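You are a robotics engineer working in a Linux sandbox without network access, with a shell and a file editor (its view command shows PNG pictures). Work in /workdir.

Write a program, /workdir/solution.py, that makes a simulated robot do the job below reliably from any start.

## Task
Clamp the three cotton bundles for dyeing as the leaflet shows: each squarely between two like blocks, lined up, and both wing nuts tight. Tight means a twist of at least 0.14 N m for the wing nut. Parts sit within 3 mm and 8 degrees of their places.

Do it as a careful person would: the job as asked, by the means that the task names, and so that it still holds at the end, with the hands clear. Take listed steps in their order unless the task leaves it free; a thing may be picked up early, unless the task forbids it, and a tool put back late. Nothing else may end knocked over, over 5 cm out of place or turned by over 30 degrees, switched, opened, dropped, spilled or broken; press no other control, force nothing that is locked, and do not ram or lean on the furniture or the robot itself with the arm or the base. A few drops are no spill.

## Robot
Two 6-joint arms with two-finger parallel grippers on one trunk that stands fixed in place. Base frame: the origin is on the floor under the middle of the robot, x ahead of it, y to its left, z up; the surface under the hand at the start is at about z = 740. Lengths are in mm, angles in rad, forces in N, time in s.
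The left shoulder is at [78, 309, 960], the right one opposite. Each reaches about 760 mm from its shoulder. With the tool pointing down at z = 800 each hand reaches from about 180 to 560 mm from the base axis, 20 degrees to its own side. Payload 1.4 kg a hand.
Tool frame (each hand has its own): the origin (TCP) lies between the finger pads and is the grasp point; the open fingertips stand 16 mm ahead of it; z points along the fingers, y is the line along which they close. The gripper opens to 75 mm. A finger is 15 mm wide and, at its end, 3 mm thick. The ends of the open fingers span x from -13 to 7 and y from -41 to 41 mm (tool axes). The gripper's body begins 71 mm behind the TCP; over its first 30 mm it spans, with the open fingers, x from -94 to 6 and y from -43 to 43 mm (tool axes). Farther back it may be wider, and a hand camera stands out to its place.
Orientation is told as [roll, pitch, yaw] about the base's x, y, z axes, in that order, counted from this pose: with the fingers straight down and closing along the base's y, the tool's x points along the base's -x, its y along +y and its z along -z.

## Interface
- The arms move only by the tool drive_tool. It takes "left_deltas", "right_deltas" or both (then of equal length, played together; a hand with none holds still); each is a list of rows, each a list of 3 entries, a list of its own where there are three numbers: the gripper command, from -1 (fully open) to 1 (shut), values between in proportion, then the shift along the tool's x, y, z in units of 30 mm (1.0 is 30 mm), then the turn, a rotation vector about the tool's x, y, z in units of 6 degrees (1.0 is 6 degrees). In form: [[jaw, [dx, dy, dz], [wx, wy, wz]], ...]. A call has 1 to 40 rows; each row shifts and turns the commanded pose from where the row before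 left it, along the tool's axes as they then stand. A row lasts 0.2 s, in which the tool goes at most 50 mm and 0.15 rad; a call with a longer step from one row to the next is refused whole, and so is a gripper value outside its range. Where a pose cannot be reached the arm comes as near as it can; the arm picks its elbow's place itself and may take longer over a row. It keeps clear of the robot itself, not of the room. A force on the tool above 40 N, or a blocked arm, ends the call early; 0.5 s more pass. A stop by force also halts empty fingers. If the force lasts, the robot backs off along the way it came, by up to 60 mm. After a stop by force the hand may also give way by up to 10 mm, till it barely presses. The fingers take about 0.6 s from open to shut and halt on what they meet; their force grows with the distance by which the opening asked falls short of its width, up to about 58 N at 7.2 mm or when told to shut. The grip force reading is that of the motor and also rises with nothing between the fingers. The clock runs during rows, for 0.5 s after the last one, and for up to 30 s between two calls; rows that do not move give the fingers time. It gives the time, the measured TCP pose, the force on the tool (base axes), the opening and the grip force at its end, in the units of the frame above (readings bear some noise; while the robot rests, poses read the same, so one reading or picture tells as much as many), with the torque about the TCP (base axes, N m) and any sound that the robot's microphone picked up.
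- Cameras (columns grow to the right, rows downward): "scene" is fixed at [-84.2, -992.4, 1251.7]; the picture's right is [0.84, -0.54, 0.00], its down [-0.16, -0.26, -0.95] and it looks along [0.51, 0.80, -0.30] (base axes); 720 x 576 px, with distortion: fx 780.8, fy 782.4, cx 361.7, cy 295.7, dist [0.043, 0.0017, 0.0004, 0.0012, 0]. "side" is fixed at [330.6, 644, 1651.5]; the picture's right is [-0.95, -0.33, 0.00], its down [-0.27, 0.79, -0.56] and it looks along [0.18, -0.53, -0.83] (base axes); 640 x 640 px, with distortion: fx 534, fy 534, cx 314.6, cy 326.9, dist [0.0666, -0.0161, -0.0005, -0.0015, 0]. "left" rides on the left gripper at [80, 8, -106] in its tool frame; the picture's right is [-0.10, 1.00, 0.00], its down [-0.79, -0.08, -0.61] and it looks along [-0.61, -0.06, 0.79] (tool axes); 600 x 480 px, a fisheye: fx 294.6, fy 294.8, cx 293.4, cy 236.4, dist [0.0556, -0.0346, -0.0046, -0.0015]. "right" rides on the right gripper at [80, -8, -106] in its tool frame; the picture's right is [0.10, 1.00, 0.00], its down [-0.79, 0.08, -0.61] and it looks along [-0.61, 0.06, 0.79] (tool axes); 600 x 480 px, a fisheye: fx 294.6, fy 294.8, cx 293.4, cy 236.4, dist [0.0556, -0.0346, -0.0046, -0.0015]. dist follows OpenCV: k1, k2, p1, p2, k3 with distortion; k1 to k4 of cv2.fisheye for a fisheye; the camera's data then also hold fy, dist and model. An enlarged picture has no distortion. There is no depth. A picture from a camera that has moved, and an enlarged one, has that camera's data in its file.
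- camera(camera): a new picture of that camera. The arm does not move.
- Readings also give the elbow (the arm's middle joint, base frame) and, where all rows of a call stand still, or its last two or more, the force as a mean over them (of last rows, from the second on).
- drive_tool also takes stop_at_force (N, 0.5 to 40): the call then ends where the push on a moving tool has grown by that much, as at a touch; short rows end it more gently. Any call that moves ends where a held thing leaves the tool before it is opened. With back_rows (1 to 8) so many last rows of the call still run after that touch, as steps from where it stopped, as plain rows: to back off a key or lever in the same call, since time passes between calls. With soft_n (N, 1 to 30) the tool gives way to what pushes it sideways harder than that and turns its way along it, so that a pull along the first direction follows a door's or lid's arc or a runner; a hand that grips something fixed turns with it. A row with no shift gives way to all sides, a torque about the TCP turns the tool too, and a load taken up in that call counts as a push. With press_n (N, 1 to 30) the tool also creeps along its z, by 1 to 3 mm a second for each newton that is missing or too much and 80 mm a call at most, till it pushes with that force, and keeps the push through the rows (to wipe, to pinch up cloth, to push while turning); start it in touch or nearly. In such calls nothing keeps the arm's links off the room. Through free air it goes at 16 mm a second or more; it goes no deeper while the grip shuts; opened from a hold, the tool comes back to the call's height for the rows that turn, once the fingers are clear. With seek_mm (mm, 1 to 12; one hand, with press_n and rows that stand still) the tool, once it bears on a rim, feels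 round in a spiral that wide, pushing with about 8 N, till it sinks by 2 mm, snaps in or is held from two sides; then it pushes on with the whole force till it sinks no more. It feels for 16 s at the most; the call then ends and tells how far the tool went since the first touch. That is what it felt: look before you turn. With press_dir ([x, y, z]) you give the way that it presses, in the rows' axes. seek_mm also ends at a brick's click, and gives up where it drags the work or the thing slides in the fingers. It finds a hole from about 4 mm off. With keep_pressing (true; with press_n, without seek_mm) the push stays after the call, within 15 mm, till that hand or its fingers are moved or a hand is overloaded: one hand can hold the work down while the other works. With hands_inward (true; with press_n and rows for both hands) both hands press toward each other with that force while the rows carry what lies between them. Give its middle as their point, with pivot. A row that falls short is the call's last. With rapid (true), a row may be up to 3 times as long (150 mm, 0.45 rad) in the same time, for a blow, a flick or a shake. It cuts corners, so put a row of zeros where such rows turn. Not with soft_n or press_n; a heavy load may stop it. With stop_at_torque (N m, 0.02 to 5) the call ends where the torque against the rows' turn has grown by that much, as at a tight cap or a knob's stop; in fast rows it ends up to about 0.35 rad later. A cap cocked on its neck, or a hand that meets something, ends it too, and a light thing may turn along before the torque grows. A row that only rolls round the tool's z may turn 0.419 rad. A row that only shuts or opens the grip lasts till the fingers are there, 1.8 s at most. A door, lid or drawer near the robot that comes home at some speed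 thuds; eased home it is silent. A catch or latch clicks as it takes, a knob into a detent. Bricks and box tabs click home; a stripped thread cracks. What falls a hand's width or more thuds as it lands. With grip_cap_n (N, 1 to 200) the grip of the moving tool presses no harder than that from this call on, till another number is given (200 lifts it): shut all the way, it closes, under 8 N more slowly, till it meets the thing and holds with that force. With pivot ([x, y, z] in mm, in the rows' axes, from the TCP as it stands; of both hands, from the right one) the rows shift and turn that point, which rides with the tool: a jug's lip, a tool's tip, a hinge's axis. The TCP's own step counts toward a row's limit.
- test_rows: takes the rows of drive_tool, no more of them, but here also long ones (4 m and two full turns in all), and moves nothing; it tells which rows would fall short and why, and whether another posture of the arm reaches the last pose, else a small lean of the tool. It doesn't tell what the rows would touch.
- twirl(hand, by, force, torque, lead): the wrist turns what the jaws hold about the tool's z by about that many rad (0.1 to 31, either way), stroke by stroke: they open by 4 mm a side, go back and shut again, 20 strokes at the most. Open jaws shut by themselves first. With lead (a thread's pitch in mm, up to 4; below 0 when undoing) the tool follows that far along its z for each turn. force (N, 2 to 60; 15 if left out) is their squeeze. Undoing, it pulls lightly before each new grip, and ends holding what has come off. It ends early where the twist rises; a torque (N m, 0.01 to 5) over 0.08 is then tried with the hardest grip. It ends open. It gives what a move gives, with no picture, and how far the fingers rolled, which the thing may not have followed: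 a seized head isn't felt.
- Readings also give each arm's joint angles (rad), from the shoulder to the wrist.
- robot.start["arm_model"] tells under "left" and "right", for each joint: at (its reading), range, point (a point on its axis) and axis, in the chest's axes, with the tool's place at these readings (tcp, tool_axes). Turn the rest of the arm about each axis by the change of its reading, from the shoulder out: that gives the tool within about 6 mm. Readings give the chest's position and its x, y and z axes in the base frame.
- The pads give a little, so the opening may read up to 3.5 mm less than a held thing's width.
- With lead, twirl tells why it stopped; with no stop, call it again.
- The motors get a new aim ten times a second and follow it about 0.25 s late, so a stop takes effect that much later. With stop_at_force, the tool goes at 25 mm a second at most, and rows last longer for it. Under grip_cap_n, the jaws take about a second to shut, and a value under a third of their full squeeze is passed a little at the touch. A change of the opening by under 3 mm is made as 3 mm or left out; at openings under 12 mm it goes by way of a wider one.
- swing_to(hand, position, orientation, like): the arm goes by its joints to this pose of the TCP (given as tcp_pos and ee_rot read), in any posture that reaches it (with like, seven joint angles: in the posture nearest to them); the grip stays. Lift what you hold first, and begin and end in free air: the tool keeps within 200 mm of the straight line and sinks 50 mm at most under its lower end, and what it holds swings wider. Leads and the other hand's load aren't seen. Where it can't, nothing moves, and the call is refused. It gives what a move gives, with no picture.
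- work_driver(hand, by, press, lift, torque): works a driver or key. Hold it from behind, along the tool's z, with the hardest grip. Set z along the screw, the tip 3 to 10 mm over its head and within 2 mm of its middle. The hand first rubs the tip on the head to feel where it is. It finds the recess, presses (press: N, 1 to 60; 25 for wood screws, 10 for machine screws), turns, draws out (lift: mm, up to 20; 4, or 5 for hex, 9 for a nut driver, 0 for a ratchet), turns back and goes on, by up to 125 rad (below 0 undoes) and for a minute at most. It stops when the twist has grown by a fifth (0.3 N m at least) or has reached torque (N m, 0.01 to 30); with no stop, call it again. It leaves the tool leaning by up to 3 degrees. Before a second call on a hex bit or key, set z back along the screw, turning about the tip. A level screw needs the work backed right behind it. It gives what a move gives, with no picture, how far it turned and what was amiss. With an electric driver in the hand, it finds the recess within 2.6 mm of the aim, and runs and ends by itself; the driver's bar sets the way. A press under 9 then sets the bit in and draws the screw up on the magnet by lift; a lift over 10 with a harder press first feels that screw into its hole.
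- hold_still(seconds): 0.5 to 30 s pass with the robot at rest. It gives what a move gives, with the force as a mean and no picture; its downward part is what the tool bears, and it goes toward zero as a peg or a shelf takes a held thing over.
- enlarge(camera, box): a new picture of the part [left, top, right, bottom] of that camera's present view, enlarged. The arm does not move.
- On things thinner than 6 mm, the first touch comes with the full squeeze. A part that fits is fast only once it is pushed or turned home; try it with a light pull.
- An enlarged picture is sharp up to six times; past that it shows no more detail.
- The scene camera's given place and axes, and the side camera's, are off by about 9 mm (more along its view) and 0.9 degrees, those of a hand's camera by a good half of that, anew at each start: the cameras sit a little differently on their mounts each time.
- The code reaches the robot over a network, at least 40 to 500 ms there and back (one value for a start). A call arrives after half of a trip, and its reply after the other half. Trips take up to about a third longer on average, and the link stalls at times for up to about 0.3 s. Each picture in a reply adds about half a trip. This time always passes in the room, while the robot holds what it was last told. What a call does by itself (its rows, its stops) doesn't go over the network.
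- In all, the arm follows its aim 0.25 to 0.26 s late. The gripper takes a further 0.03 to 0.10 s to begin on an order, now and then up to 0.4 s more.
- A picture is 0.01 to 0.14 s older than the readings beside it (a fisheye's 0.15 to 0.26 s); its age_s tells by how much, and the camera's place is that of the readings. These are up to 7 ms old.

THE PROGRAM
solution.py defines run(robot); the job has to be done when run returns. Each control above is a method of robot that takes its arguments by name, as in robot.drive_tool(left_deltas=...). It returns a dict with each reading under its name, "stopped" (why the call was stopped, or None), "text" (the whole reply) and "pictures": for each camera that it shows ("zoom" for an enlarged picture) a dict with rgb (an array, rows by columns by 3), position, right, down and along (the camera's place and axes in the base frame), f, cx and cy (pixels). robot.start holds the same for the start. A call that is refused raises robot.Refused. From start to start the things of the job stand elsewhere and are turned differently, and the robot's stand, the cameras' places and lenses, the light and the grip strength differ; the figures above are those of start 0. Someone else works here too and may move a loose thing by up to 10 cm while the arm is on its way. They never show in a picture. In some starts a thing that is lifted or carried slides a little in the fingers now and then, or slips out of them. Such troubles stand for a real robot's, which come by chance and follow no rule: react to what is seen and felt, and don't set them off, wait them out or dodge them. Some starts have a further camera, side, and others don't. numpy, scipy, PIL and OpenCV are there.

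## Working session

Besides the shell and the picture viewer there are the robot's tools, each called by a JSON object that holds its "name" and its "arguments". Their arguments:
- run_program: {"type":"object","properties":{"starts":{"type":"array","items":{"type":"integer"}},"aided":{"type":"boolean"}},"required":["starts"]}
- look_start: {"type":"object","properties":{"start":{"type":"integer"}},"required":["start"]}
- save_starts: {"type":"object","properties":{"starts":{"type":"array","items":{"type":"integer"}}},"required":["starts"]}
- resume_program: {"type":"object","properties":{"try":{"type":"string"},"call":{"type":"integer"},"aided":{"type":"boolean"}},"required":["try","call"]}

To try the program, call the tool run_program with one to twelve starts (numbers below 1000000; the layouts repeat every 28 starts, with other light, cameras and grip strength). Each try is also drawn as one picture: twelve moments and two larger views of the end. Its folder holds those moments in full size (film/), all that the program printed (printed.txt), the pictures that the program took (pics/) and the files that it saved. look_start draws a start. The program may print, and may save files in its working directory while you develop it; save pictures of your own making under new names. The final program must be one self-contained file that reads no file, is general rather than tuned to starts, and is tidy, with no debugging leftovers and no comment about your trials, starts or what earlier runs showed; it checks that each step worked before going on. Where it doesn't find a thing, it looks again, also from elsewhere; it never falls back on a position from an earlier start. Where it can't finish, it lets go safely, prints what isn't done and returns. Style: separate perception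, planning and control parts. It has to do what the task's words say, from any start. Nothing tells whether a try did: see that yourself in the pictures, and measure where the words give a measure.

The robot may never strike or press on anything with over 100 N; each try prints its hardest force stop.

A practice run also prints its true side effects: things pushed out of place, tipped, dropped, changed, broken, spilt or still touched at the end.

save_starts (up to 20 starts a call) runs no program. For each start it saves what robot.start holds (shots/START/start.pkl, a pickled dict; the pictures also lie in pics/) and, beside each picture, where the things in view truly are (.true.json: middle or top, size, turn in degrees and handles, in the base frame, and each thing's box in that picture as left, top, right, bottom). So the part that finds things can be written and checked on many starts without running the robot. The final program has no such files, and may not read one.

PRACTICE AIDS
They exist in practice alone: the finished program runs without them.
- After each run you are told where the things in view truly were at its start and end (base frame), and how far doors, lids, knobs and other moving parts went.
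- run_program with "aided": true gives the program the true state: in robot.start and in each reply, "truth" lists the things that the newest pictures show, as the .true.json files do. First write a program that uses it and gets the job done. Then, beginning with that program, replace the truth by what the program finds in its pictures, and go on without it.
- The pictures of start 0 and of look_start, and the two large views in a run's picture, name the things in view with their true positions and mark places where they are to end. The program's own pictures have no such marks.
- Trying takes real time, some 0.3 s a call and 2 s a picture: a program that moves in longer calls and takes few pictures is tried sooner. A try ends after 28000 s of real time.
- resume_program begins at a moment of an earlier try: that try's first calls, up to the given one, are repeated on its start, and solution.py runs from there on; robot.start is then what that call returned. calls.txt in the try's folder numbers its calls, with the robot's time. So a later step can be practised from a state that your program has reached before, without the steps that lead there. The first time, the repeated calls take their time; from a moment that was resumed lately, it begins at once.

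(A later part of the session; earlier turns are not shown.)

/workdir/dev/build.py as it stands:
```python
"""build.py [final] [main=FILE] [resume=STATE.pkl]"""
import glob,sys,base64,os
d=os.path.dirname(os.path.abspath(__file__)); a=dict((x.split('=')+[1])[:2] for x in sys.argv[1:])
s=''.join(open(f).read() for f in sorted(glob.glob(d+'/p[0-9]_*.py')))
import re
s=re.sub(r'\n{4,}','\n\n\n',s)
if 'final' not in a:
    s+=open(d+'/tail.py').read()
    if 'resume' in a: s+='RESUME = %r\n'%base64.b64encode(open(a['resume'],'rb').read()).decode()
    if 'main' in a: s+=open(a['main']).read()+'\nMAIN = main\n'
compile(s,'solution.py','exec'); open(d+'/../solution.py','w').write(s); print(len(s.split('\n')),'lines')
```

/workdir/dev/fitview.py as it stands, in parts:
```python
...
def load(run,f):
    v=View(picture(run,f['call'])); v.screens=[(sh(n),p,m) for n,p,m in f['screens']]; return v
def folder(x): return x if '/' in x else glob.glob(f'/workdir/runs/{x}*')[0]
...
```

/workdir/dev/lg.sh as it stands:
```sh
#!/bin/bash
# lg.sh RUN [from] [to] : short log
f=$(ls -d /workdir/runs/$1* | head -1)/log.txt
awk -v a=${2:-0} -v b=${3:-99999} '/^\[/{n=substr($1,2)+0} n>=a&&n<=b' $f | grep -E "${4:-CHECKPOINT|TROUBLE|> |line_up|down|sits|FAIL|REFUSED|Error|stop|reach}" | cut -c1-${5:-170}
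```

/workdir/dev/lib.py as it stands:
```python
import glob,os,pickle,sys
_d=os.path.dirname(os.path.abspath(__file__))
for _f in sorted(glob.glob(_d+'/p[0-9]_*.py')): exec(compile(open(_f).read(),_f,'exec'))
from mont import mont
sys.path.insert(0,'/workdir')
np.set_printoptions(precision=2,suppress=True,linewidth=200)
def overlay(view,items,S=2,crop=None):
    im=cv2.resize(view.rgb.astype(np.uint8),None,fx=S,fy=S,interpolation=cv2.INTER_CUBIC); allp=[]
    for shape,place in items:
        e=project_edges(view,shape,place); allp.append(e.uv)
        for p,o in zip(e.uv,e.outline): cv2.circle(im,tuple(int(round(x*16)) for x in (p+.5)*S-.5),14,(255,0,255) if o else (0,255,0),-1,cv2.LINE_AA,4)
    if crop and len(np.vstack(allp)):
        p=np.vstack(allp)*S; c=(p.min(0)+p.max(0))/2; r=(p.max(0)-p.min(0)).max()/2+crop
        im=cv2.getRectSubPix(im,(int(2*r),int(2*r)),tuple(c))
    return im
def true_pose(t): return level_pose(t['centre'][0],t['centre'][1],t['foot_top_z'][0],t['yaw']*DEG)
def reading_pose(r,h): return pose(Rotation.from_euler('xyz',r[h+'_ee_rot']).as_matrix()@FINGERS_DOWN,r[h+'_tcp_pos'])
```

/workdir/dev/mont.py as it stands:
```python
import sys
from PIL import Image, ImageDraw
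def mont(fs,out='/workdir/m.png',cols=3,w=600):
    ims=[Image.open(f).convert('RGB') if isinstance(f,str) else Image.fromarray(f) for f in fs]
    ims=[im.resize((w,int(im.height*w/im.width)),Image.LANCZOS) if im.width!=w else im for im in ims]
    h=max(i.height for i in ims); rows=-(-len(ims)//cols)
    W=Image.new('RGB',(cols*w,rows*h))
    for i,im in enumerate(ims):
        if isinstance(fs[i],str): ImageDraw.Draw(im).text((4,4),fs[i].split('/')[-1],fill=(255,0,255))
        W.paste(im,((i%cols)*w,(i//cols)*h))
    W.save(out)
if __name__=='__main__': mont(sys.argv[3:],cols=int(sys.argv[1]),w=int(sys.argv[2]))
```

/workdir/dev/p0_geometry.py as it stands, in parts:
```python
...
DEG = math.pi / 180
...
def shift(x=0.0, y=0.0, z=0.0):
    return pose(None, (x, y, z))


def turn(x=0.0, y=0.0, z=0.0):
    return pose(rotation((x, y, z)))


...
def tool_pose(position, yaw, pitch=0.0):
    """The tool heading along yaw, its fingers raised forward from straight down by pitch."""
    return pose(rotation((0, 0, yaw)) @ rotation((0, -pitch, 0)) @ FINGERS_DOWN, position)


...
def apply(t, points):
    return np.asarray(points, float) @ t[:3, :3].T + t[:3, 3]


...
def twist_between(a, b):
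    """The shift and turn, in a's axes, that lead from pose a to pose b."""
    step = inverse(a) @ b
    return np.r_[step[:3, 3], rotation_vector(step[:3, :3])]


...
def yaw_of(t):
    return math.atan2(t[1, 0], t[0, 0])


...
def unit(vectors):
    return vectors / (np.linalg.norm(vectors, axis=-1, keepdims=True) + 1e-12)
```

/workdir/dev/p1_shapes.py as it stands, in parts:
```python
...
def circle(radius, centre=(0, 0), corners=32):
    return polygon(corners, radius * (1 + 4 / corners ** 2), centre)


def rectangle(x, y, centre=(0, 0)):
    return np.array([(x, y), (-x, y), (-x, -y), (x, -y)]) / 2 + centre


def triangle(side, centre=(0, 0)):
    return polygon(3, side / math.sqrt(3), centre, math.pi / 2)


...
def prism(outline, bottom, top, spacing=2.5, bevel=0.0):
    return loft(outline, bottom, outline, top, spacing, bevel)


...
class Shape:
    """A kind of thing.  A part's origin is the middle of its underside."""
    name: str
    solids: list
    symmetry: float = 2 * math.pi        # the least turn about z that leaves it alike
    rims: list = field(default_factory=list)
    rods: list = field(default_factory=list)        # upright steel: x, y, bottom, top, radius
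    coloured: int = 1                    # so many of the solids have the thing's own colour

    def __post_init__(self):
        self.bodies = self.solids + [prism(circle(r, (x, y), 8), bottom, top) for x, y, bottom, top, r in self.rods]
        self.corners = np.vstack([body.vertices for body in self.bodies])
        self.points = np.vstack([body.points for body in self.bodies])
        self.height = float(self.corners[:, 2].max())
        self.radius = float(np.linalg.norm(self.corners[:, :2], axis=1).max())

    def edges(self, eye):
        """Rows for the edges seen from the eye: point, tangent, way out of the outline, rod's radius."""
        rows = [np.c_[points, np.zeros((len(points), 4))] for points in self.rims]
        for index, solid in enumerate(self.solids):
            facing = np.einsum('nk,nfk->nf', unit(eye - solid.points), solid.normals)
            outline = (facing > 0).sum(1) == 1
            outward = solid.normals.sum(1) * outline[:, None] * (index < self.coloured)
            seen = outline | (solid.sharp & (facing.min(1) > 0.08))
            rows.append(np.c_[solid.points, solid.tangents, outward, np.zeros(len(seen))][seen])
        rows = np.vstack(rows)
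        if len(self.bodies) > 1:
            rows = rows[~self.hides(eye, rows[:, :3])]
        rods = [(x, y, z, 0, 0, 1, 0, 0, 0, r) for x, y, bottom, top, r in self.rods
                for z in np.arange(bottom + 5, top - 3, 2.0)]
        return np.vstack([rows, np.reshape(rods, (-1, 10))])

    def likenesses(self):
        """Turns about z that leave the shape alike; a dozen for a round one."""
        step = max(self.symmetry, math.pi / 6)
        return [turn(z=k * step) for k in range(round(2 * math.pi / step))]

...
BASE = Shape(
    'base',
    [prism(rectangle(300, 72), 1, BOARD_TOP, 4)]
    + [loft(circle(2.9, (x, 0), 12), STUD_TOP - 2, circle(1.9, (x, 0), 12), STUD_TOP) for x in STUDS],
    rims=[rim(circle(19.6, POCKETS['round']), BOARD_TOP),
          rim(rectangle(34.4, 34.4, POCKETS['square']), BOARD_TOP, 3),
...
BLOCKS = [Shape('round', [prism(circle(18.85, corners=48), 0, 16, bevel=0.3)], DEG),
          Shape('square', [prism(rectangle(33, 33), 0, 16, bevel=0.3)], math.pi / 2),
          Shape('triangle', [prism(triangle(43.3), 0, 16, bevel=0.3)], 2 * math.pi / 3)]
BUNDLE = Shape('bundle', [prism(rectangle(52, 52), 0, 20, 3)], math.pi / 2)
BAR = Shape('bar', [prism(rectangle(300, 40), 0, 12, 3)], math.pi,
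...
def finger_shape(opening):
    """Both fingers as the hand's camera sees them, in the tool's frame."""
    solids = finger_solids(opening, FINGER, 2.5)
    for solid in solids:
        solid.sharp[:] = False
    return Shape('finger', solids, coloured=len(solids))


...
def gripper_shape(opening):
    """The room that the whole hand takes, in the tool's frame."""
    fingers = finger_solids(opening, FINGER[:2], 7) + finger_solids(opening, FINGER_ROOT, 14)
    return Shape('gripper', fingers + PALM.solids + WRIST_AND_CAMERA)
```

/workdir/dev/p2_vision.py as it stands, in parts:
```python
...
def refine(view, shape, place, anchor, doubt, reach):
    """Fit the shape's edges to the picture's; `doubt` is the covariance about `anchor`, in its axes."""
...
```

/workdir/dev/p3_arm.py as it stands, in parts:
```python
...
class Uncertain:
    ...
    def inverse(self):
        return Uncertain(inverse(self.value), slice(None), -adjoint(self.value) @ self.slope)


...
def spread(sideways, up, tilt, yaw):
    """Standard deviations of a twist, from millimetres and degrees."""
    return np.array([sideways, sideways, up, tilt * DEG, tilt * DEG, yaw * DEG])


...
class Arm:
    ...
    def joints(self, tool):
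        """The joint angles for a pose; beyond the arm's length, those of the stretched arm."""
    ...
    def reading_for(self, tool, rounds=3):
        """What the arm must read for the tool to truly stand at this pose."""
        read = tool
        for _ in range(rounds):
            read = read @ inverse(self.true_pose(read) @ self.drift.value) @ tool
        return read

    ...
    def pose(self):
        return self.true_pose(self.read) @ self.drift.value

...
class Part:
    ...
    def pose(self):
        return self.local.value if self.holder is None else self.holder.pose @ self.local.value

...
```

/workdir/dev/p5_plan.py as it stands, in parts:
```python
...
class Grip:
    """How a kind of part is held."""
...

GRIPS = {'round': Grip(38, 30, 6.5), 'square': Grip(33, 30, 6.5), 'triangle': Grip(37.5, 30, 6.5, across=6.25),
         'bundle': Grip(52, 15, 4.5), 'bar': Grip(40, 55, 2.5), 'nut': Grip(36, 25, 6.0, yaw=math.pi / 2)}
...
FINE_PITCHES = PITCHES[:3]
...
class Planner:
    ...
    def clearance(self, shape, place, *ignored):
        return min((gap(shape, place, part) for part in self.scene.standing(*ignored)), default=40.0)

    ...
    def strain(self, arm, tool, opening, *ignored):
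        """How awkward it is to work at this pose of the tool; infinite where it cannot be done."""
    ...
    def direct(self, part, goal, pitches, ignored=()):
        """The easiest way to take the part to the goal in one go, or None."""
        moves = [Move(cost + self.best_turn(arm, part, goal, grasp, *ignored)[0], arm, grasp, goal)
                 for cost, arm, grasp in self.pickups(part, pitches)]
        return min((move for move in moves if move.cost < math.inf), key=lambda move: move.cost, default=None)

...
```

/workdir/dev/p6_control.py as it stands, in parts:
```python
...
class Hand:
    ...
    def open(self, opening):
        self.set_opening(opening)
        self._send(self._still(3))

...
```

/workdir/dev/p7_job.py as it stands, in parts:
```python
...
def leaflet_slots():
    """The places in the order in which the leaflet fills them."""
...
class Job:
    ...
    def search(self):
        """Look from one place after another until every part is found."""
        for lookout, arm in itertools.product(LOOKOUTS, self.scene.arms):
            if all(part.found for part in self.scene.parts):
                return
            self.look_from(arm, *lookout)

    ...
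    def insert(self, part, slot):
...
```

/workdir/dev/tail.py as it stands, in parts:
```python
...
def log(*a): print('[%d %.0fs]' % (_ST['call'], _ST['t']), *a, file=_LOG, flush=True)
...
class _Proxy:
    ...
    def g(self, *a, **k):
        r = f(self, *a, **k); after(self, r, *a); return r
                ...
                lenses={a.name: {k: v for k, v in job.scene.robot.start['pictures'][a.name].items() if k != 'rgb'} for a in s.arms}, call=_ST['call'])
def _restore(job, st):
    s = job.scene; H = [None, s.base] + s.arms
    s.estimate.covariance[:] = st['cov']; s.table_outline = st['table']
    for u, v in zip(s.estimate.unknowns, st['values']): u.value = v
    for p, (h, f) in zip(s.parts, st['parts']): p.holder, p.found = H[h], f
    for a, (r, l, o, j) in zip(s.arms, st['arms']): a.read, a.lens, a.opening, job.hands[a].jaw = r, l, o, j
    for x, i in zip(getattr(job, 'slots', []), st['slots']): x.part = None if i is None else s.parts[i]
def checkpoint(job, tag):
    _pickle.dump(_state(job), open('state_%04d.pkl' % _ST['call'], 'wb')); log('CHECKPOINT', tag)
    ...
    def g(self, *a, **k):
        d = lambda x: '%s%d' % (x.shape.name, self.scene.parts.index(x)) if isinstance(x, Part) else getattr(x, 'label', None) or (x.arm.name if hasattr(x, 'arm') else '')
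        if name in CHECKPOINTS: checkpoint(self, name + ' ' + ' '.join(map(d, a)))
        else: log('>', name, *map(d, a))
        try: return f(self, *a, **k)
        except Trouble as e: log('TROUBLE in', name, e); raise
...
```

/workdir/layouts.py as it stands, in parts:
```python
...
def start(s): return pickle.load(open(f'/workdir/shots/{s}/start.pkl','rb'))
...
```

```bash
cd /workdir; export OMP_NUM_THREADS=1 OPENBLAS_NUM_THREADS=1; dev/lg.sh 013_start5 132 158 'bundle|line_up|down' 200; grep -m3 "out of reach" runs/013_start21/log.txt
```

```text
[132 268s] CHECKPOINT fill bundle on the round block
[132 268s] > take bundle6 left
[134 276s]   measure #191 bundle 6 OK sup 0.91 shown 1.00 d 174 (1.8 2.0 -1.7|0.4 -0.2 -0.2) err [ 0.4  1.6 -0.1] -0.5
[134 276s]   measure #193 bundle 8 OK sup 0.85 shown 0.76 d 232 (1.7 -0.4 -0.7|0.0 -0.0 -0.1) err [ 2.5  2.  -0.9] -0.5
[134 276s]   measure #196 bundle 7 OK sup 0.92 shown 0.37 d 354 (-0.2 -0.4 0.1|-0.2 0.1 0.1) err [ 3.2  1.9 -0. ] -0.3
[138 285s]   measure #197 bundle 6 OK sup 0.63 shown 0.76 d 145 (-1.9 1.2 -1.3|0.3 2.1 -0.4) onbase est (221.5 138.6 42.1 yaw -84.5 tilt 2.6) true (220.5 138.7 42.0 yaw 6.0 tilt 0.0) 0
[138 285s] > insert bundle6 bundle on the round block
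[141 293s]   measure #202 bundle 6 OK sup 0.63 shown 0.77 d 145 (-1.0 0.1 -0.6|0.0 0.1 -0.1) onbase est (-78.0 0.0 64.9 yaw -0.1 tilt 0.4) true (-75.6 -0.1 67.0 yaw 91.0 tilt 0.0) 3
[141 293s]   line_up (-2.0 0.0 1.9|0.4 -0.2 -0.1)
[144 296s]   measure #207 bundle 6 OK sup 0.63 shown 0.77 d 144 (0.3 0.1 0.0|-0.1 -0.2 0.2) onbase est (-75.8 0.9 37.8 yaw 0.1 tilt 0.1) true (-74.7 0.3 40.0 yaw 91.0 tilt 0.0) 3
[144 296s]   line_up (0.2 0.9 -0.2|0.0 -0.1 0.1)
[147 300s]   measure #212 bundle 6 OK sup 0.62 shown 0.77 d 145 (-0.7 0.0 -0.4|0.2 0.2 -0.3) onbase est (-76.7 0.6 37.6 yaw -0.1 tilt 0.1) true (-73.8 0.7 40.0 yaw 91.0 tilt 0.0) 3
[147 300s]   line_up (-0.7 0.6 -0.4|0.1 0.0 -0.1)
[150 303s]   measure #217 bundle 6 OK sup 0.64 shown 0.77 d 145 (-0.4 0.1 -0.2|0.1 0.0 -0.1) onbase est (-75.2 -0.6 38.0 yaw -0.1 tilt 0.1) true (-72.0 -0.6 41.0 yaw 91.0 tilt 0.0) 3
[150 303s]   line_up (0.8 -0.6 0.0|0.1 0.0 -0.1)
[153 307s]   measure #222 bundle 6 OK sup 0.64 shown 0.77 d 145 (-0.2 0.0 -0.1|0.0 0.0 -0.0) onbase est (-75.1 -0.5 37.5 yaw -0.0 tilt 0.3) true (-72.9 -1.1 40.0 yaw 91.0 tilt 0.0) 3
[153 307s]   line_up (0.9 -0.5 -0.5|-0.3 0.0 -0.0)
[154 310s]   down (-0.4 1.2 -0.4|0.3 -0.0 0.0)
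[158 314s]   measure #227 bundle 6 OK sup 0.71 shown 1.00 d 174 (2.0 0.0 -1.4|-0.3 0.7 0.6) onbase est (-74.6 1.3 26.2 yaw 0.6 tilt 0.7) true (-72.9 1.2 28.0 yaw 91.0 tilt 0.0) 0
[158 314s]   sits bundle on the round block (1.4 1.3 -1.8|0.0 0.7 0.6)
[158 314s] CHECKPOINT fill bundle on the square block
[158 314s] > take bundle7 right
[29 76s] drive_tool left 26  [349.4, 291.1, 874.7] F [-1.5, 1.4, -0.8] T [-0.01, 0.03, -0.06] w 36.7 26.0  left hand out of reach, approached as far as the arm can: row 18 (row 18: joint 6 at its end (1 is at the shoulder); short by 7.0 mm and 0.07 rad)
[41 104s] drive_tool left 26  [348.7, 292.5, 874.5] F [-3.0, 0.2, -0.4] T [0.01, 0.01, -0.09] w 36.7 25.8  left hand out of reach, approached as far as the arm can: row 18 (row 18: joint 6 at its end (1 is at the shoulder); short by 7.0 mm and 0.07 rad)
[53 132s] drive_tool left 26  [349.2, 290.1, 873.8] F [-1.7, 1.3, 0.0] T [-0.03, 0.0, -0.05] w 36.7 26.0  left hand out of reach, approached as far as the arm can: row 18 (row 18: joint 6 at its end (1 is at the shoulder); short by 6.0 mm and 0.052 rad)
```

```bash
cd /workdir/dev; export OMP_NUM_THREADS=1 OPENBLAS_NUM_THREADS=1; python fitview.py 013_start5 191 222 227 && cp ../m.png ../m1.png; python fitview.py 013_start5 222 227 bare; cp ../m.png ../m2.png; sed -n 1,40p g12.py
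```

```text
from lib import *
from layouts import start
print(start(0)['arm_model']['left']['range'],start(0)['arm_model']['right']['range'])
L=pickle.load(open('/workdir/runs/006_start14/log.pkl','rb'))
Z=[r for k,a,r in L if k=='zoom'][18:22]
def nut(p):
    W=[(5.0,p[0]),(p[1],p[2]),(18,p[3]),(18,p[4]),(p[5],p[6]),(p[7],p[8]),(5.0,p[9])]
    return Shape('nut',[prism(circle(p[10]),0,p[11]),loft(circle(p[12],corners=24),p[11],circle(p[13],corners=24),p[14],1.6)]+[Solid([(s*x,y,z) for x,z in W for y in(-p[15],p[15])],1.6) for s in(-1,1)],math.pi,[rim(circle(p[16],corners=24),p[14])],coloured=0)
p=np.array([2.5,12,5,13,17,15.5,20,11.5,19.5,10,9.5,2,6.3,6.3,10,1.6,3.])
V=[];P=[]
for r in Z:
    v=View(list(r['pictures'].values())[0]); t=[t for t in r['truth'] if 'nut' in t['name']]; g=min((inverse(v.pose)@true_pose(x) for x in t),key=lambda g:-unit(g[:3,3])[2])
    f=match(v,NUT,[g@turn(z=a*DEG) for a in range(-15,16,5)],90,np.diag(np.square([10,10,10,.08,.08,.2]))); V.append(v);P.append(f.place); print(f.support)
def score(p):
    N=nut(p); s=0
    for v,pl in zip(V,P):
        e=project_edges(v,N,pl); st=edge_strength(v,e.uv,e.normals,np.arange(-3,3.1,.5)); s+=np.minimum((st*np.exp(-(np.arange(-3,3.1,.5)/1.5)**2)).max(1),9).mean()
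    return s
best=score(p)
for it,step in enumerate((1.2,.8,.8,.5,.4,.3,.2)):
    for i in range(len(p)):
        for d in(step,-step):
            q=p.copy(); q[i]+=d*(.4 if i>=10 else 1); s=score(q)
            if s>best: p,best=q,s
    N=nut(p); P=[refine(v,N,pl,np.diag(np.square([10,10,10,.05,.05,.2])),reaches=(4,3,2)).place for v,pl in zip(V,P)]; best=score(p)
print(p,best)
for v in V: v.rgb=255*(v.rgb/255)**.7
ims=[overlay(v,[(N,pl)],S=3,crop=20) for v,pl in zip(V,P)]
for h in('left','right'):
    st=start(3); v=View(st['pictures'][h]); cam=inverse(reading_pose(st,h))@v.pose; ims.append(overlay(v,[(PALM,inverse(cam)),(finger_shape(75),inverse(cam))]))
mont(ims,cols=3,w=600)
```

View /workdir/m1.png

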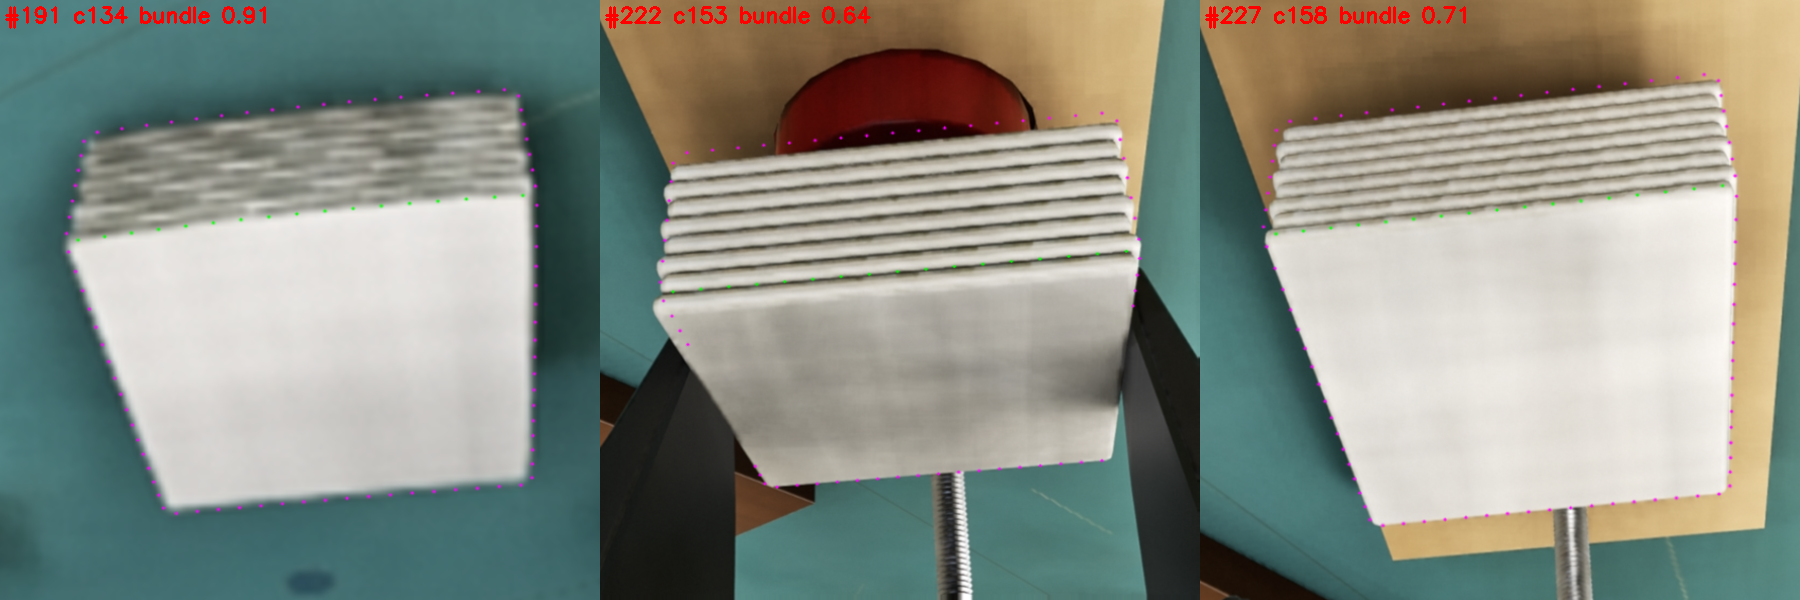

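View /workdir/m2.png

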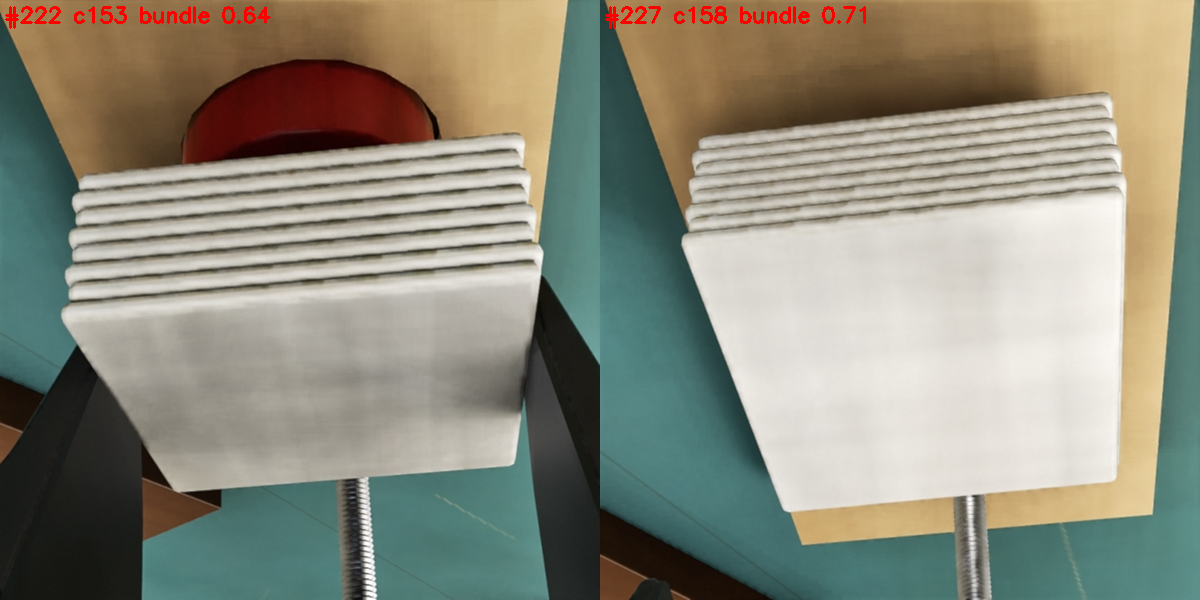

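```bash
cd /workdir/dev; export OMP_NUM_THREADS=1 OPENBLAS_NUM_THREADS=1; cat > t_size.py <<'E'
from fitview import *
import re
def items(runs):
    for run in runs:
        run=folder(run); F=pickle.load(open(run+'/fits.pkl','rb')); L=open(run+'/log.txt').read().split('\n'); seen=set()
        for i,l in enumerate(L):
            if ' sits ' in l:
                k=int(re.search(r'#(\d+)',L[i-1]).group(1)); b=[j for j in range(k-1,k-12,-1) if F[j]['shape']=='base'][0]
                lab=l.split('sits ')[1].split(' (')[0]
                if (run,lab) in seen: continue
                seen.add((run,lab)); yield run,lab,F[b],F[k]
def mk(name,p):
    if name=='round': return Shape('round',[prism(circle(p[0],corners=48),0,p[1],bevel=p[2])],DEG)
    if name=='square': return Shape('square',[prism(rectangle(p[0],p[0]),0,p[1],bevel=p[2])],math.pi/2)
    if name=='triangle': return Shape('triangle',[prism(triangle(p[0]),0,p[1],bevel=p[2])],2*math.pi/3)
    s=prism(rectangle(p[0],p[0]),0,p[1],3,bevel=p[2]); s.sharp[:]=False; return Shape('bundle',[s],math.pi/2)
C=dict(round=[(18.85,16,.3),(19,16,.3),(19,16,.5)],square=[(33,16,.3),(33.6,16,.3),(33.6,16,.5),(34,16,.5)],triangle=[(43.3,16,.3),(43.3,16,.5),(43,16,.3),(44,16,.6)],bundle=[(52,20,.3),(52,20,.5),(52,20,.7),(51.5,20,.5)])
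S={s.label:s for s in leaflet_slots()}; R={}
for run,lab,fb,fp in items(sys.argv[1:]):
    vb=load(run,fb); b=refine(vb,BASE,fb['place'],fb['place'],np.diag(spread(10,10,3,3)**2),3)
    v=load(run,fp)
    for p in C[fp['shape']]:
        s=mk(fp['shape'],p); a=b.place@S[lab].place; a=a@turn(z=yaw_of(inverse(a)@fp['place'])); a[:3,3]=fp['place'][:3,3]
        f=refine(v,s,fp['place'],a,np.diag(spread(10,10,.5,5)**2),8)
        d=(inverse(b.place)@f.place)[:3,3]-S[lab].place[:3,3]; eye=inverse(b.place)[:3,3]-S[lab].place[:3,3]; e=unit(eye[:2])
        R.setdefault((fp['shape'],p),[]).append((d[:2]@e,d[2],f.support))
for k,v in sorted(R.items()): v=np.array(v); print(k,len(v),'toward cam, z, sup',v.mean(0),'sd',v.std(0),v[:,1].round(1))
E
python t_size.py 013_start5 013_start9 011_start21 011_start0 011_start13
```

```text
('bundle', (51.5, 20, 0.5)) 6 toward cam, z, sup [2.   1.24 0.88] sd [1.47 0.76 0.07] [1.1 0.1 1.  1.1 2.5 1.8]
('bundle', (52, 20, 0.3)) 6 toward cam, z, sup [ 0.57 -0.86  0.86] sd [1.1  0.83 0.1 ] [-0.7 -2.1 -1.1 -1.4  0.6 -0.4]
('bundle', (52, 20, 0.5)) 6 toward cam, z, sup [1.   0.02 0.87] sd [1.43 0.77 0.06] [ 0.  -1.2 -0.2 -0.3  1.3  0.5]
('bundle', (52, 20, 0.7)) 6 toward cam, z, sup [1.66 0.86 0.86] sd [1.45 0.74 0.06] [ 0.8 -0.3  0.6  0.5  2.1  1.5]
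('round', (18.85, 16, 0.3)) 6 toward cam, z, sup [-0.09 -0.05  0.81] sd [0.3  0.28 0.02] [-0.   0.1 -0.6  0.2 -0.2  0.2]
('round', (19, 16, 0.3)) 6 toward cam, z, sup [-1.   -1.08  0.81] sd [0.34 0.2  0.02] [-0.9 -1.  -1.5 -1.  -1.2 -0.9]
('round', (19, 16, 0.5)) 6 toward cam, z, sup [-0.27 -0.09  0.78] sd [0.35 0.28 0.04] [ 0.   0.2 -0.5  0.2 -0.4  0. ]
('square', (33, 16, 0.3)) 6 toward cam, z, sup [1.34 2.84 0.84] sd [1.21 2.67 0.18] [2.4 2.5 0.8 8.7 1.4 1.3]
('square', (33.6, 16, 0.3)) 6 toward cam, z, sup [-0.42  0.62  0.86] sd [1.31 2.89 0.19] [ 0.   0.1 -1.3  7.  -0.9 -1.3]
('square', (33.6, 16, 0.5)) 6 toward cam, z, sup [0.01 1.07 0.85] sd [0.57 1.27 0.18] [ 1.3  1.3 -0.2  3.6  0.3  0. ]
('square', (34, 16, 0.5)) 6 toward cam, z, sup [-0.47  0.68  0.84] sd [1.43 3.01 0.21] [-0.3 -0.2 -0.7  7.4 -1.2 -0.9]
('triangle', (43, 16, 0.3)) 5 toward cam, z, sup [ 0.19 -0.59  0.9 ] sd [1.23 0.81 0.06] [-1.3  1.  -0.7 -0.8 -1.1]
('triangle', (43.3, 16, 0.3)) 5 toward cam, z, sup [-0.59 -1.53  0.9 ] sd [1.26 0.81 0.06] [-2.2  0.1 -1.7 -1.7 -2. ]
('triangle', (43.3, 16, 0.5)) 5 toward cam, z, sup [0.6 0.  0.9] sd [1.24 0.85 0.07] [-0.6  1.7 -0.5 -0.3 -0.3]
('triangle', (44, 16, 0.6)) 5 toward cam, z, sup [-0.59 -1.38  0.9 ] sd [1.35 0.93 0.05] [-1.9  0.5 -2.1 -1.8 -1.5]
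```

```bash
cd /workdir/dev; export OMP_NUM_THREADS=1 OPENBLAS_NUM_THREADS=1; python - <<'E'
def sub(f,a,b,n=1):
    s=open(f).read(); assert s.count(a)>=1,(f,a); open(f,'w').write(s.replace(a,b) if n==0 else s.replace(a,b,n))
sub('p1_shapes.py','prism(rectangle(33, 33), 0, 16, bevel=0.3)','prism(rectangle(33.6, 33.6), 0, 16, bevel=0.4)')
sub('p1_shapes.py','prism(triangle(43.3), 0, 16, bevel=0.3)','prism(triangle(43.3), 0, 16, bevel=0.5)')
sub('p1_shapes.py',"BUNDLE = Shape('bundle', [prism(rectangle(52, 52), 0, 20, 3)], math.pi / 2)","BUNDLE = Shape('bundle', [prism(rectangle(52, 52), 0, 20, bevel=0.5)], math.pi / 2, outline_only=True)")
sub('p1_shapes.py',"""    coloured: int = 1                    # so many of the solids have the thing's own colour
""","""    coloured: int = 1                    # so many of the solids have the thing's own colour
    outline_only: bool = False           # the edges between its own faces cannot be made out
""")
sub('p1_shapes.py',"seen = outline | (solid.sharp & (facing.min(1) > 0.08))","seen = outline | (solid.sharp & (facing.min(1) > 0.08) & (not self.outline_only))")
sub('p1_shapes.py',"""    for solid in solids:
        solid.sharp[:] = False
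    return Shape('finger', solids, coloured=len(solids))""","""    return Shape('finger', solids, coloured=len(solids), outline_only=True)""")
sub('p5_plan.py',"Grip(33, 30, 6.5)","Grip(33.6, 30, 6.5)")
E
cat >> lib.py <<'E'
def restored(run,call):
    from layouts import start
    run=run if '/' in run else glob.glob(f'/workdir/runs/{run}*')[0]
    fs=sorted(glob.glob(run+'/state_*.pkl')); f=[x for x in fs if int(x[-8:-4])<=call][-1]; st=pickle.load(open(f,'rb'))
    class R: pass
    r=R(); r.start=start(int(run.split('start')[-1])%28); job=Job(r)
    t=open(_d+'/tail.py').read(); exec(t[t.index('def _restore'):t.index('def checkpoint')],globals()); _restore(job,st); return job
E
cat > /tmp/a.py <<'E'
import sys; sys.path.insert(0,'/workdir/dev')
from lib import *
job=restored('013_start21',20); pl=job.planner; print(job.scene.robot.start['arm_model']['left']['range'])
p=job.scene.parts[0]; g=job.base.pose@job.slots[0].place; m=pl.direct(p,g,FINE_PITCHES); a=m.arm; print(m.cost,a.errors.value[:6]/DEG)
print(a.joints(a.reading_for(p.pose@m.grasp)))
for like in p.shape.likenesses():
    t=g@like@m.grasp; print(a.joints(a.reading_for(t)),pl.strain(a,t,60,p),pl.clearance(gripper_shape(60),t,p))
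E
python /tmp/a.py; ./lg.sh 013_start21 20 29 drive
```

```text
[[-2.58309, 3.01942], [-1.53589, 2.05949], [0.0, 0.0], [0.03491, 3.05433], [-1.53589, 1.53589], [0.03491, 3.10669], [-2.05949, 2.05949]]
0.9152050008244104 [-0.07  0.44  0.63 -3.49 -0.13  3.86]
[ 0.39  0.35  2.18  0.4   0.01 -0.04]
[-0.08  0.47  1.89  0.99  0.17  2.27] inf 0.02374104774689556
[-0.08  0.48  1.87  1.06  0.07  2.79] inf -3.5858140368923657
[-0.08  0.48  1.87  1.06 -0.06 -2.99] inf -0.010688724690830043
[-0.08  0.47  1.89  1.   -0.17 -2.47] inf -1.1366709729139686
[-0.08  0.44  1.93  0.88 -0.24 -1.94] 1.7171870887147747 2.5
[-0.08  0.42  1.97  0.74 -0.24 -1.4 ] inf 2.4999999999998863
[-0.08  0.4   2.01  0.61 -0.18 -0.87] 0.9121961459473512 2.5
[-0.08  0.39  2.03  0.53 -0.07 -0.35] inf -1.1366709729139188
[-0.08  0.39  2.03  0.52  0.05  0.16] inf -0.010688724690758988
[-0.08  0.4   2.01  0.59  0.16  0.67] inf -3.585814036892309
[-0.08  0.42  1.98  0.72  0.23  1.2 ] inf 0.023741047746767663
[-0.08  0.44  1.93  0.86  0.23  1.74] 1.0634198671995319 2.5
[21 58s] drive_tool left 15  [302.6, 400.7, 801.6] F [0.13, 0.48, 0.83] T [-0.03, 0.0, -0.01] w 60.0 0.1 
[23 62s] drive_tool left 5  [299.1, 404.6, 804.5] F [-0.24, 0.52, 0.99] T [0.0, -0.01, 0.05] w 60.0 0.0 
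[25 65s] drive_tool left 6  [299.5, 403.8, 758.9] F [0.18, 0.17, 0.88] T [-0.03, 0.03, 0.0] w 60.0 0.1 
[26 68s] drive_tool left 6 {'grip_cap_n': 30} [300.3, 403.9, 758.6] F [0.01, 0.08, 0.14] T [-0.02, 0.01, 0.01] w 36.9 26.4 
[27 70s] drive_tool left 6  [299.5, 403.2, 803.7] F [0.23, -0.09, -0.81] T [0.0, 0.0, -0.04] w 36.9 26.1 
[29 76s] drive_tool left 26  [349.4, 291.1, 874.7] F [-1.5, 1.4, -0.8] T [-0.01, 0.03, -0.06] w 36.7 26.0  left hand out of reach, approached as far as the arm can: row 1
```

```bash
cd /workdir; export OMP_NUM_THREADS=1 OPENBLAS_NUM_THREADS=1; dev/lg.sh 013_start5 57 64 'square|drive' 200; python - <<'E'
from PIL import Image
a=Image.open('/workdir/start0/pics/000_scene.png'); b=Image.open('/workdir/runs/013_start9/film.png'); print(a.size,b.size)
import glob; print(glob.glob('/workdir/runs/013_start9/film/*'))
E
```

```text
[57 121s] CHECKPOINT fill lower square block
[57 121s] > take square1 left
[58 127s] drive_tool left 17  [280.4, 392.7, 811.8] F [-0.35, 0.53, 0.44] T [0.02, -0.03, 0.01] w 55.0 0.0 
[59 127s]   measure #112 square 1 OK sup 0.89 shown 1.00 d 179 (0.1 0.7 2.0|-0.2 0.3 0.2) err [-0.3 -0.3  0.6] -0.1
[60 131s] drive_tool left 6  [283.4, 393.5, 771.7] F [-0.3, 0.5, 0.1] T [-0.02, 0.0, -0.04] w 55.0 0.0  left hand out of reach, approached as far as the arm can: row 4 (row 4: the arm would meet the r
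[61 134s] drive_tool left 6 {'grip_cap_n': 30} [284.4, 393.9, 771.8] F [-0.04, 0.11, 3.89] T [-0.05, 0.07, -0.02] w 0.0 0.6 
[61 134s] TROUBLE in take the fingers missed the square
[61 134s] TROUBLE in fill the fingers missed the square
[62 137s] drive_tool left 3  [284.7, 394.0, 772.3] F [-0.13, 0.4, 0.85] T [-0.02, 0.0, -0.03] w 14.0 0.0 
[62 137s] CHECKPOINT fill lower square block
[62 137s] > take square1 left
[63 139s] drive_tool left 6  [279.9, 392.9, 810.9] F [-0.07, 0.37, 1.25] T [-0.01, 0.05, 0.01] w 55.0 0.1 
[64 139s]   measure #117 square 1 OK sup 0.91 shown 1.00 d 180 (-0.2 -0.9 1.6|-0.1 0.2 -1.9) err [-1.1 -0.1  0.7] 0.3
(720, 576) (1280, 1000)
['/workdir/runs/013_start9/film/03_79s.png', '/workdir/runs/013_start9/film/07_204s.png', '/workdir/runs/013_start9/film/09_290s.png', '/workdir/runs/013_start9/film/08_244s.png', '/workdir/runs/013_start9/film/02_49s.png', '/workdir/runs/013_start9/film/04_108s.png', '/workdir/runs/013_start9/film/05_136s.png', '/workdir/runs/013_start9/film/00_0s.png', '/workdir/runs/013_start9/film/06_168s.png', '/workdir/runs/013_start9/film/11_410s.png', '/workdir/runs/013_start9/film/01_21s.png', '/workdir/runs/013_start9/film/10_359s.png']
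```

View /workdir/runs/013_start9/film.png

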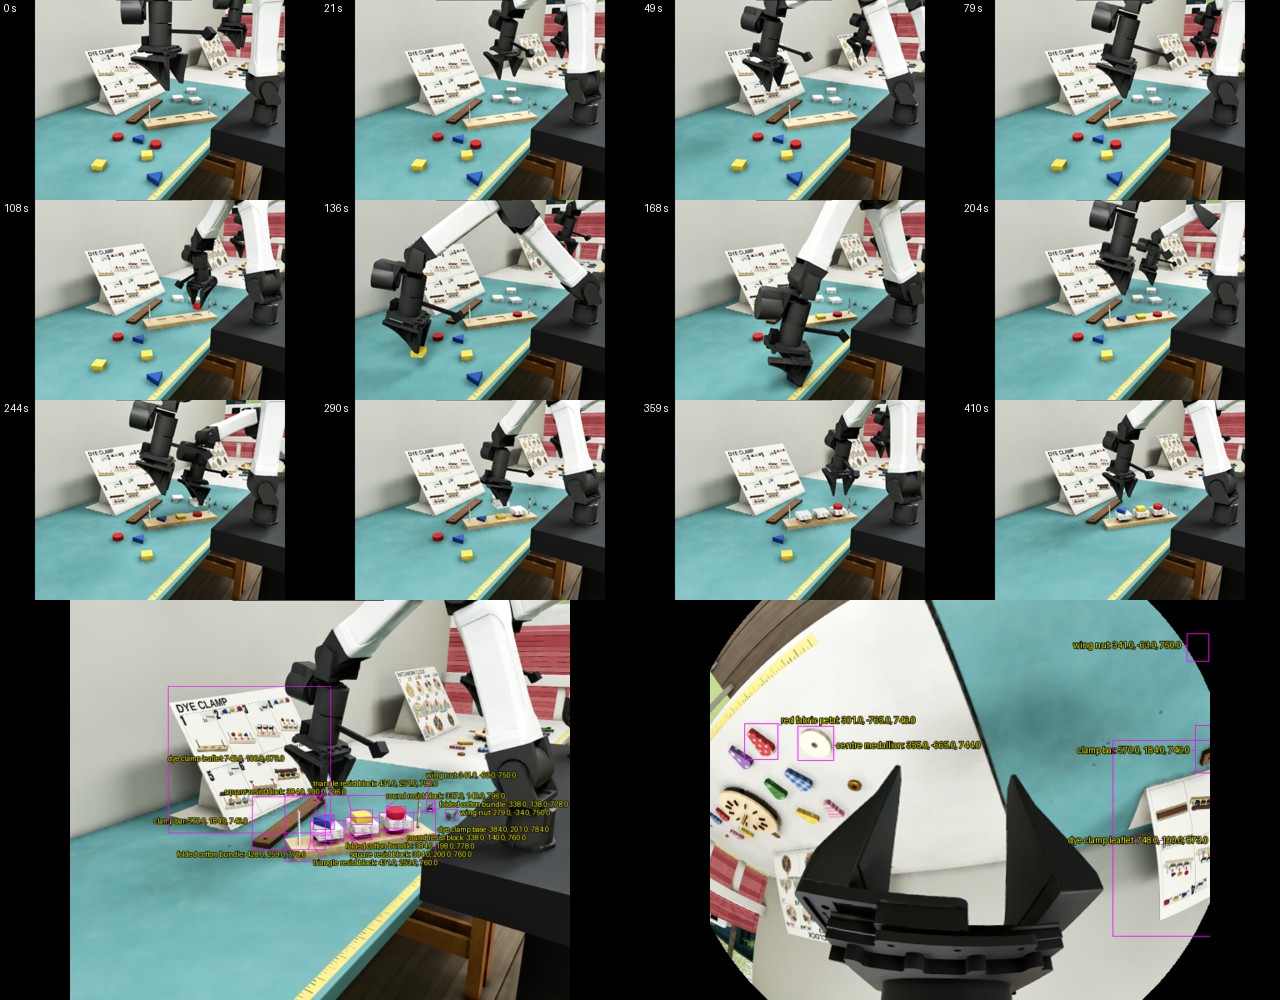

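```bash
cd /workdir; grep -h "would meet" runs/*/log.txt | cut -c1-330 | head; python - <<'E'
import pickle,glob,json
import numpy as np
r=pickle.load(open('/workdir/shots/0/start.pkl','rb')); print(r.keys()); print({k:v for k,v in r['arm_model'].items() if k not in('left','right')}); print(r['arm_model']['left']['point'])
E
python - <<'E'
from PIL import Image
im=Image.open('/workdir/runs/013_start9/film/05_136s.png'); print(im.size)
E
```

```text
[60 131s] drive_tool left 6  [283.4, 393.5, 771.7] F [-0.3, 0.5, 0.1] T [-0.02, 0.0, -0.04] w 55.0 0.0  left hand out of reach, approached as far as the arm can: row 4 (row 4: the arm would meet the robot's body; short by 6.0 mm and 0.0 rad)
[65 142s] drive_tool left 6  [284.2, 394.0, 770.7] F [0.5, -0.1, 0.6] T [0.02, 0.05, 0.0] w 55.0 0.0  left hand out of reach, approached as far as the arm can: row 4 (row 4: the arm would meet the robot's body; short by 4.0 mm and 0.0 rad)
dict_keys(['stopped', 'text', 'time', 'left_tcp_pos', 'left_ee_rot', 'left_force', 'left_wrist_torque', 'left_grip_width', 'left_gripper_force', 'left_joint angles', 'left_elbow', 'right_tcp_pos', 'right_ee_rot', 'right_force', 'right_wrist_torque', 'right_grip_width', 'right_gripper_force', 'right_joint angles', 'right_elbow', 'chest position', 'chest axes', 'pictures', 'arm_model'])
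{}
[[60.0, 300.0, -40.9], [77.9, 308.9, 0.0], [77.9, 308.9, 0.0], [97.5, 318.8, 263.1], [322.9, 431.9, 262.2], [358.7, 449.8, 188.5], [323.4, 432.5, 152.9]]
(640, 400)
```

View /workdir/runs/013_start9/film/05_136s.png

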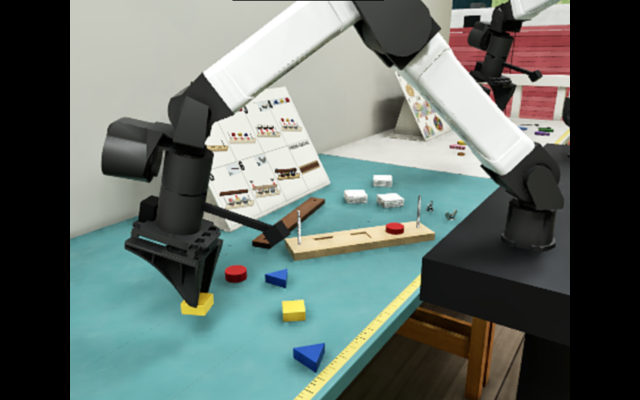

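```bash
cd /workdir/dev; cat > m_slab.py <<'E'
def main(job):
    import re
    arm=job.scene.arms[0]; robot=job.scene.robot
    for y,z,pitch,yaw in [(300,760,14,0),(300,760,3,0),(300,760,24,0),(300,760,33,0),(300,800,14,0),(300,830,14,0),(300,860,14,0),(400,760,14,0),(440,760,14,0),(480,760,14,0),(520,760,14,0),(100,760,14,0),(0,760,14,0),(300,760,14,45),(300,760,14,90),(400,760,14,25),(100,760,14,-45),(100,760,14,-90),(300,800,3,90)]:
        a=tool_pose((360,y,z),yaw*DEG,pitch*DEG); t=twist_between(arm.read,a)
        rows=[[-1,(t[:3]/30).tolist(),(t[3:]/6/DEG).tolist()]]+[[-1,(a[:3,:3].T@[-5,0,0]/30).tolist(),[0,0,0]]]*39
        r=robot._r.test_rows(left_deltas=rows)['text']; m=re.search(r'row (\d+)',r); n=int(m.group(1)) if m else 41
        b=shift(-5*(n-1))@a
        log(y,z,pitch,yaw,'x',b[0,3],'cam',apply(b,(80,8,-106)),r[:130].replace('\n',' '))
E
python build.py main=m_slab.py
```

```text
1720 lines
```

{"name": "run_program", "arguments": {"starts": [5], "aided": true}}

```text
start 5: the program ran to its end; ended at 5 s after 19 calls; force stops 0; side effects: none; picture: runs/014_start5/film.png
truly, at the start (base frame, mm): dye clamp base middle [361.0, 117.0, 784.0], turned -116.0 degrees; round resist block middle [311.0, 328.0, 748.0], turned -59.0 degrees; round resist block middle [478.0, 478.0, 748.0], turned -82.0 degrees; folded cotton bundle middle [477.0, -81.0, 750.0], turned -86.0 degrees; square resist block middle [288.0, 395.0, 748.0], turned -84.0 degrees; square resist block middle [401.0, 486.0, 748.0], turned -80.0 degrees; folded cotton bundle middle [392.0, -142.0, 750.0], turned -109.0 degrees; triangle resist block middle [323.0, 502.0, 748.0], turned 93.0 degrees; triangle resist block middle [374.0, 329.0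, 748.0], turned -84.0 degrees; folded cotton bundle middle [535.0, -304.0, 750.0], turned -95.0 degrees; clamp bar middle [531.0, 146.0, 746.0], turned 99.0 degrees; wing nut middle [324.0, -123.0, 750.0], turned -108.0 degrees; wing nut middle [415.0, -236.0, 750.0], turned -37.0 degrees
truly, at the end (base frame, mm): dye clamp base middle [361.0, 117.0, 784.0], turned -116.0 degrees; round resist block middle [311.0, 328.0, 748.0], turned -59.0 degrees; round resist block middle [478.0, 478.0, 748.0], turned -82.0 degrees; folded cotton bundle middle [477.0, -81.0, 750.0], turned -86.0 degrees; square resist block middle [288.0, 395.0, 748.0], turned -84.0 degrees; square resist block middle [401.0, 486.0, 748.0], turned -80.0 degrees; folded cotton bundle middle [392.0, -142.0, 750.0], turned -109.0 degrees; triangle resist block middle [323.0, 502.0, 748.0], turned 93.0 degrees; triangle resist block middle [374.0, 329.0, 748.0], turned -84.0 degrees; folded cotton bundle middle [535.0, -304.0, 750.0], turned -95.0 degrees; clamp bar middle [531.0, 146.0, 746.0], turned 99.0 degrees; wing nut middle [324.0, -123.0, 750.0], turned -108.0 degrees; wing nut middle [415.0, -236.0, 750.0], turned -37.0 degrees
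calls 0 sim 0 cpu 0 missing ['round', 'square', 'triangle', 'round', 'square', 'triangle', 'bundle', 'bundle', 'bundle', 'bar', 'base', 'nut', 'nut']
```

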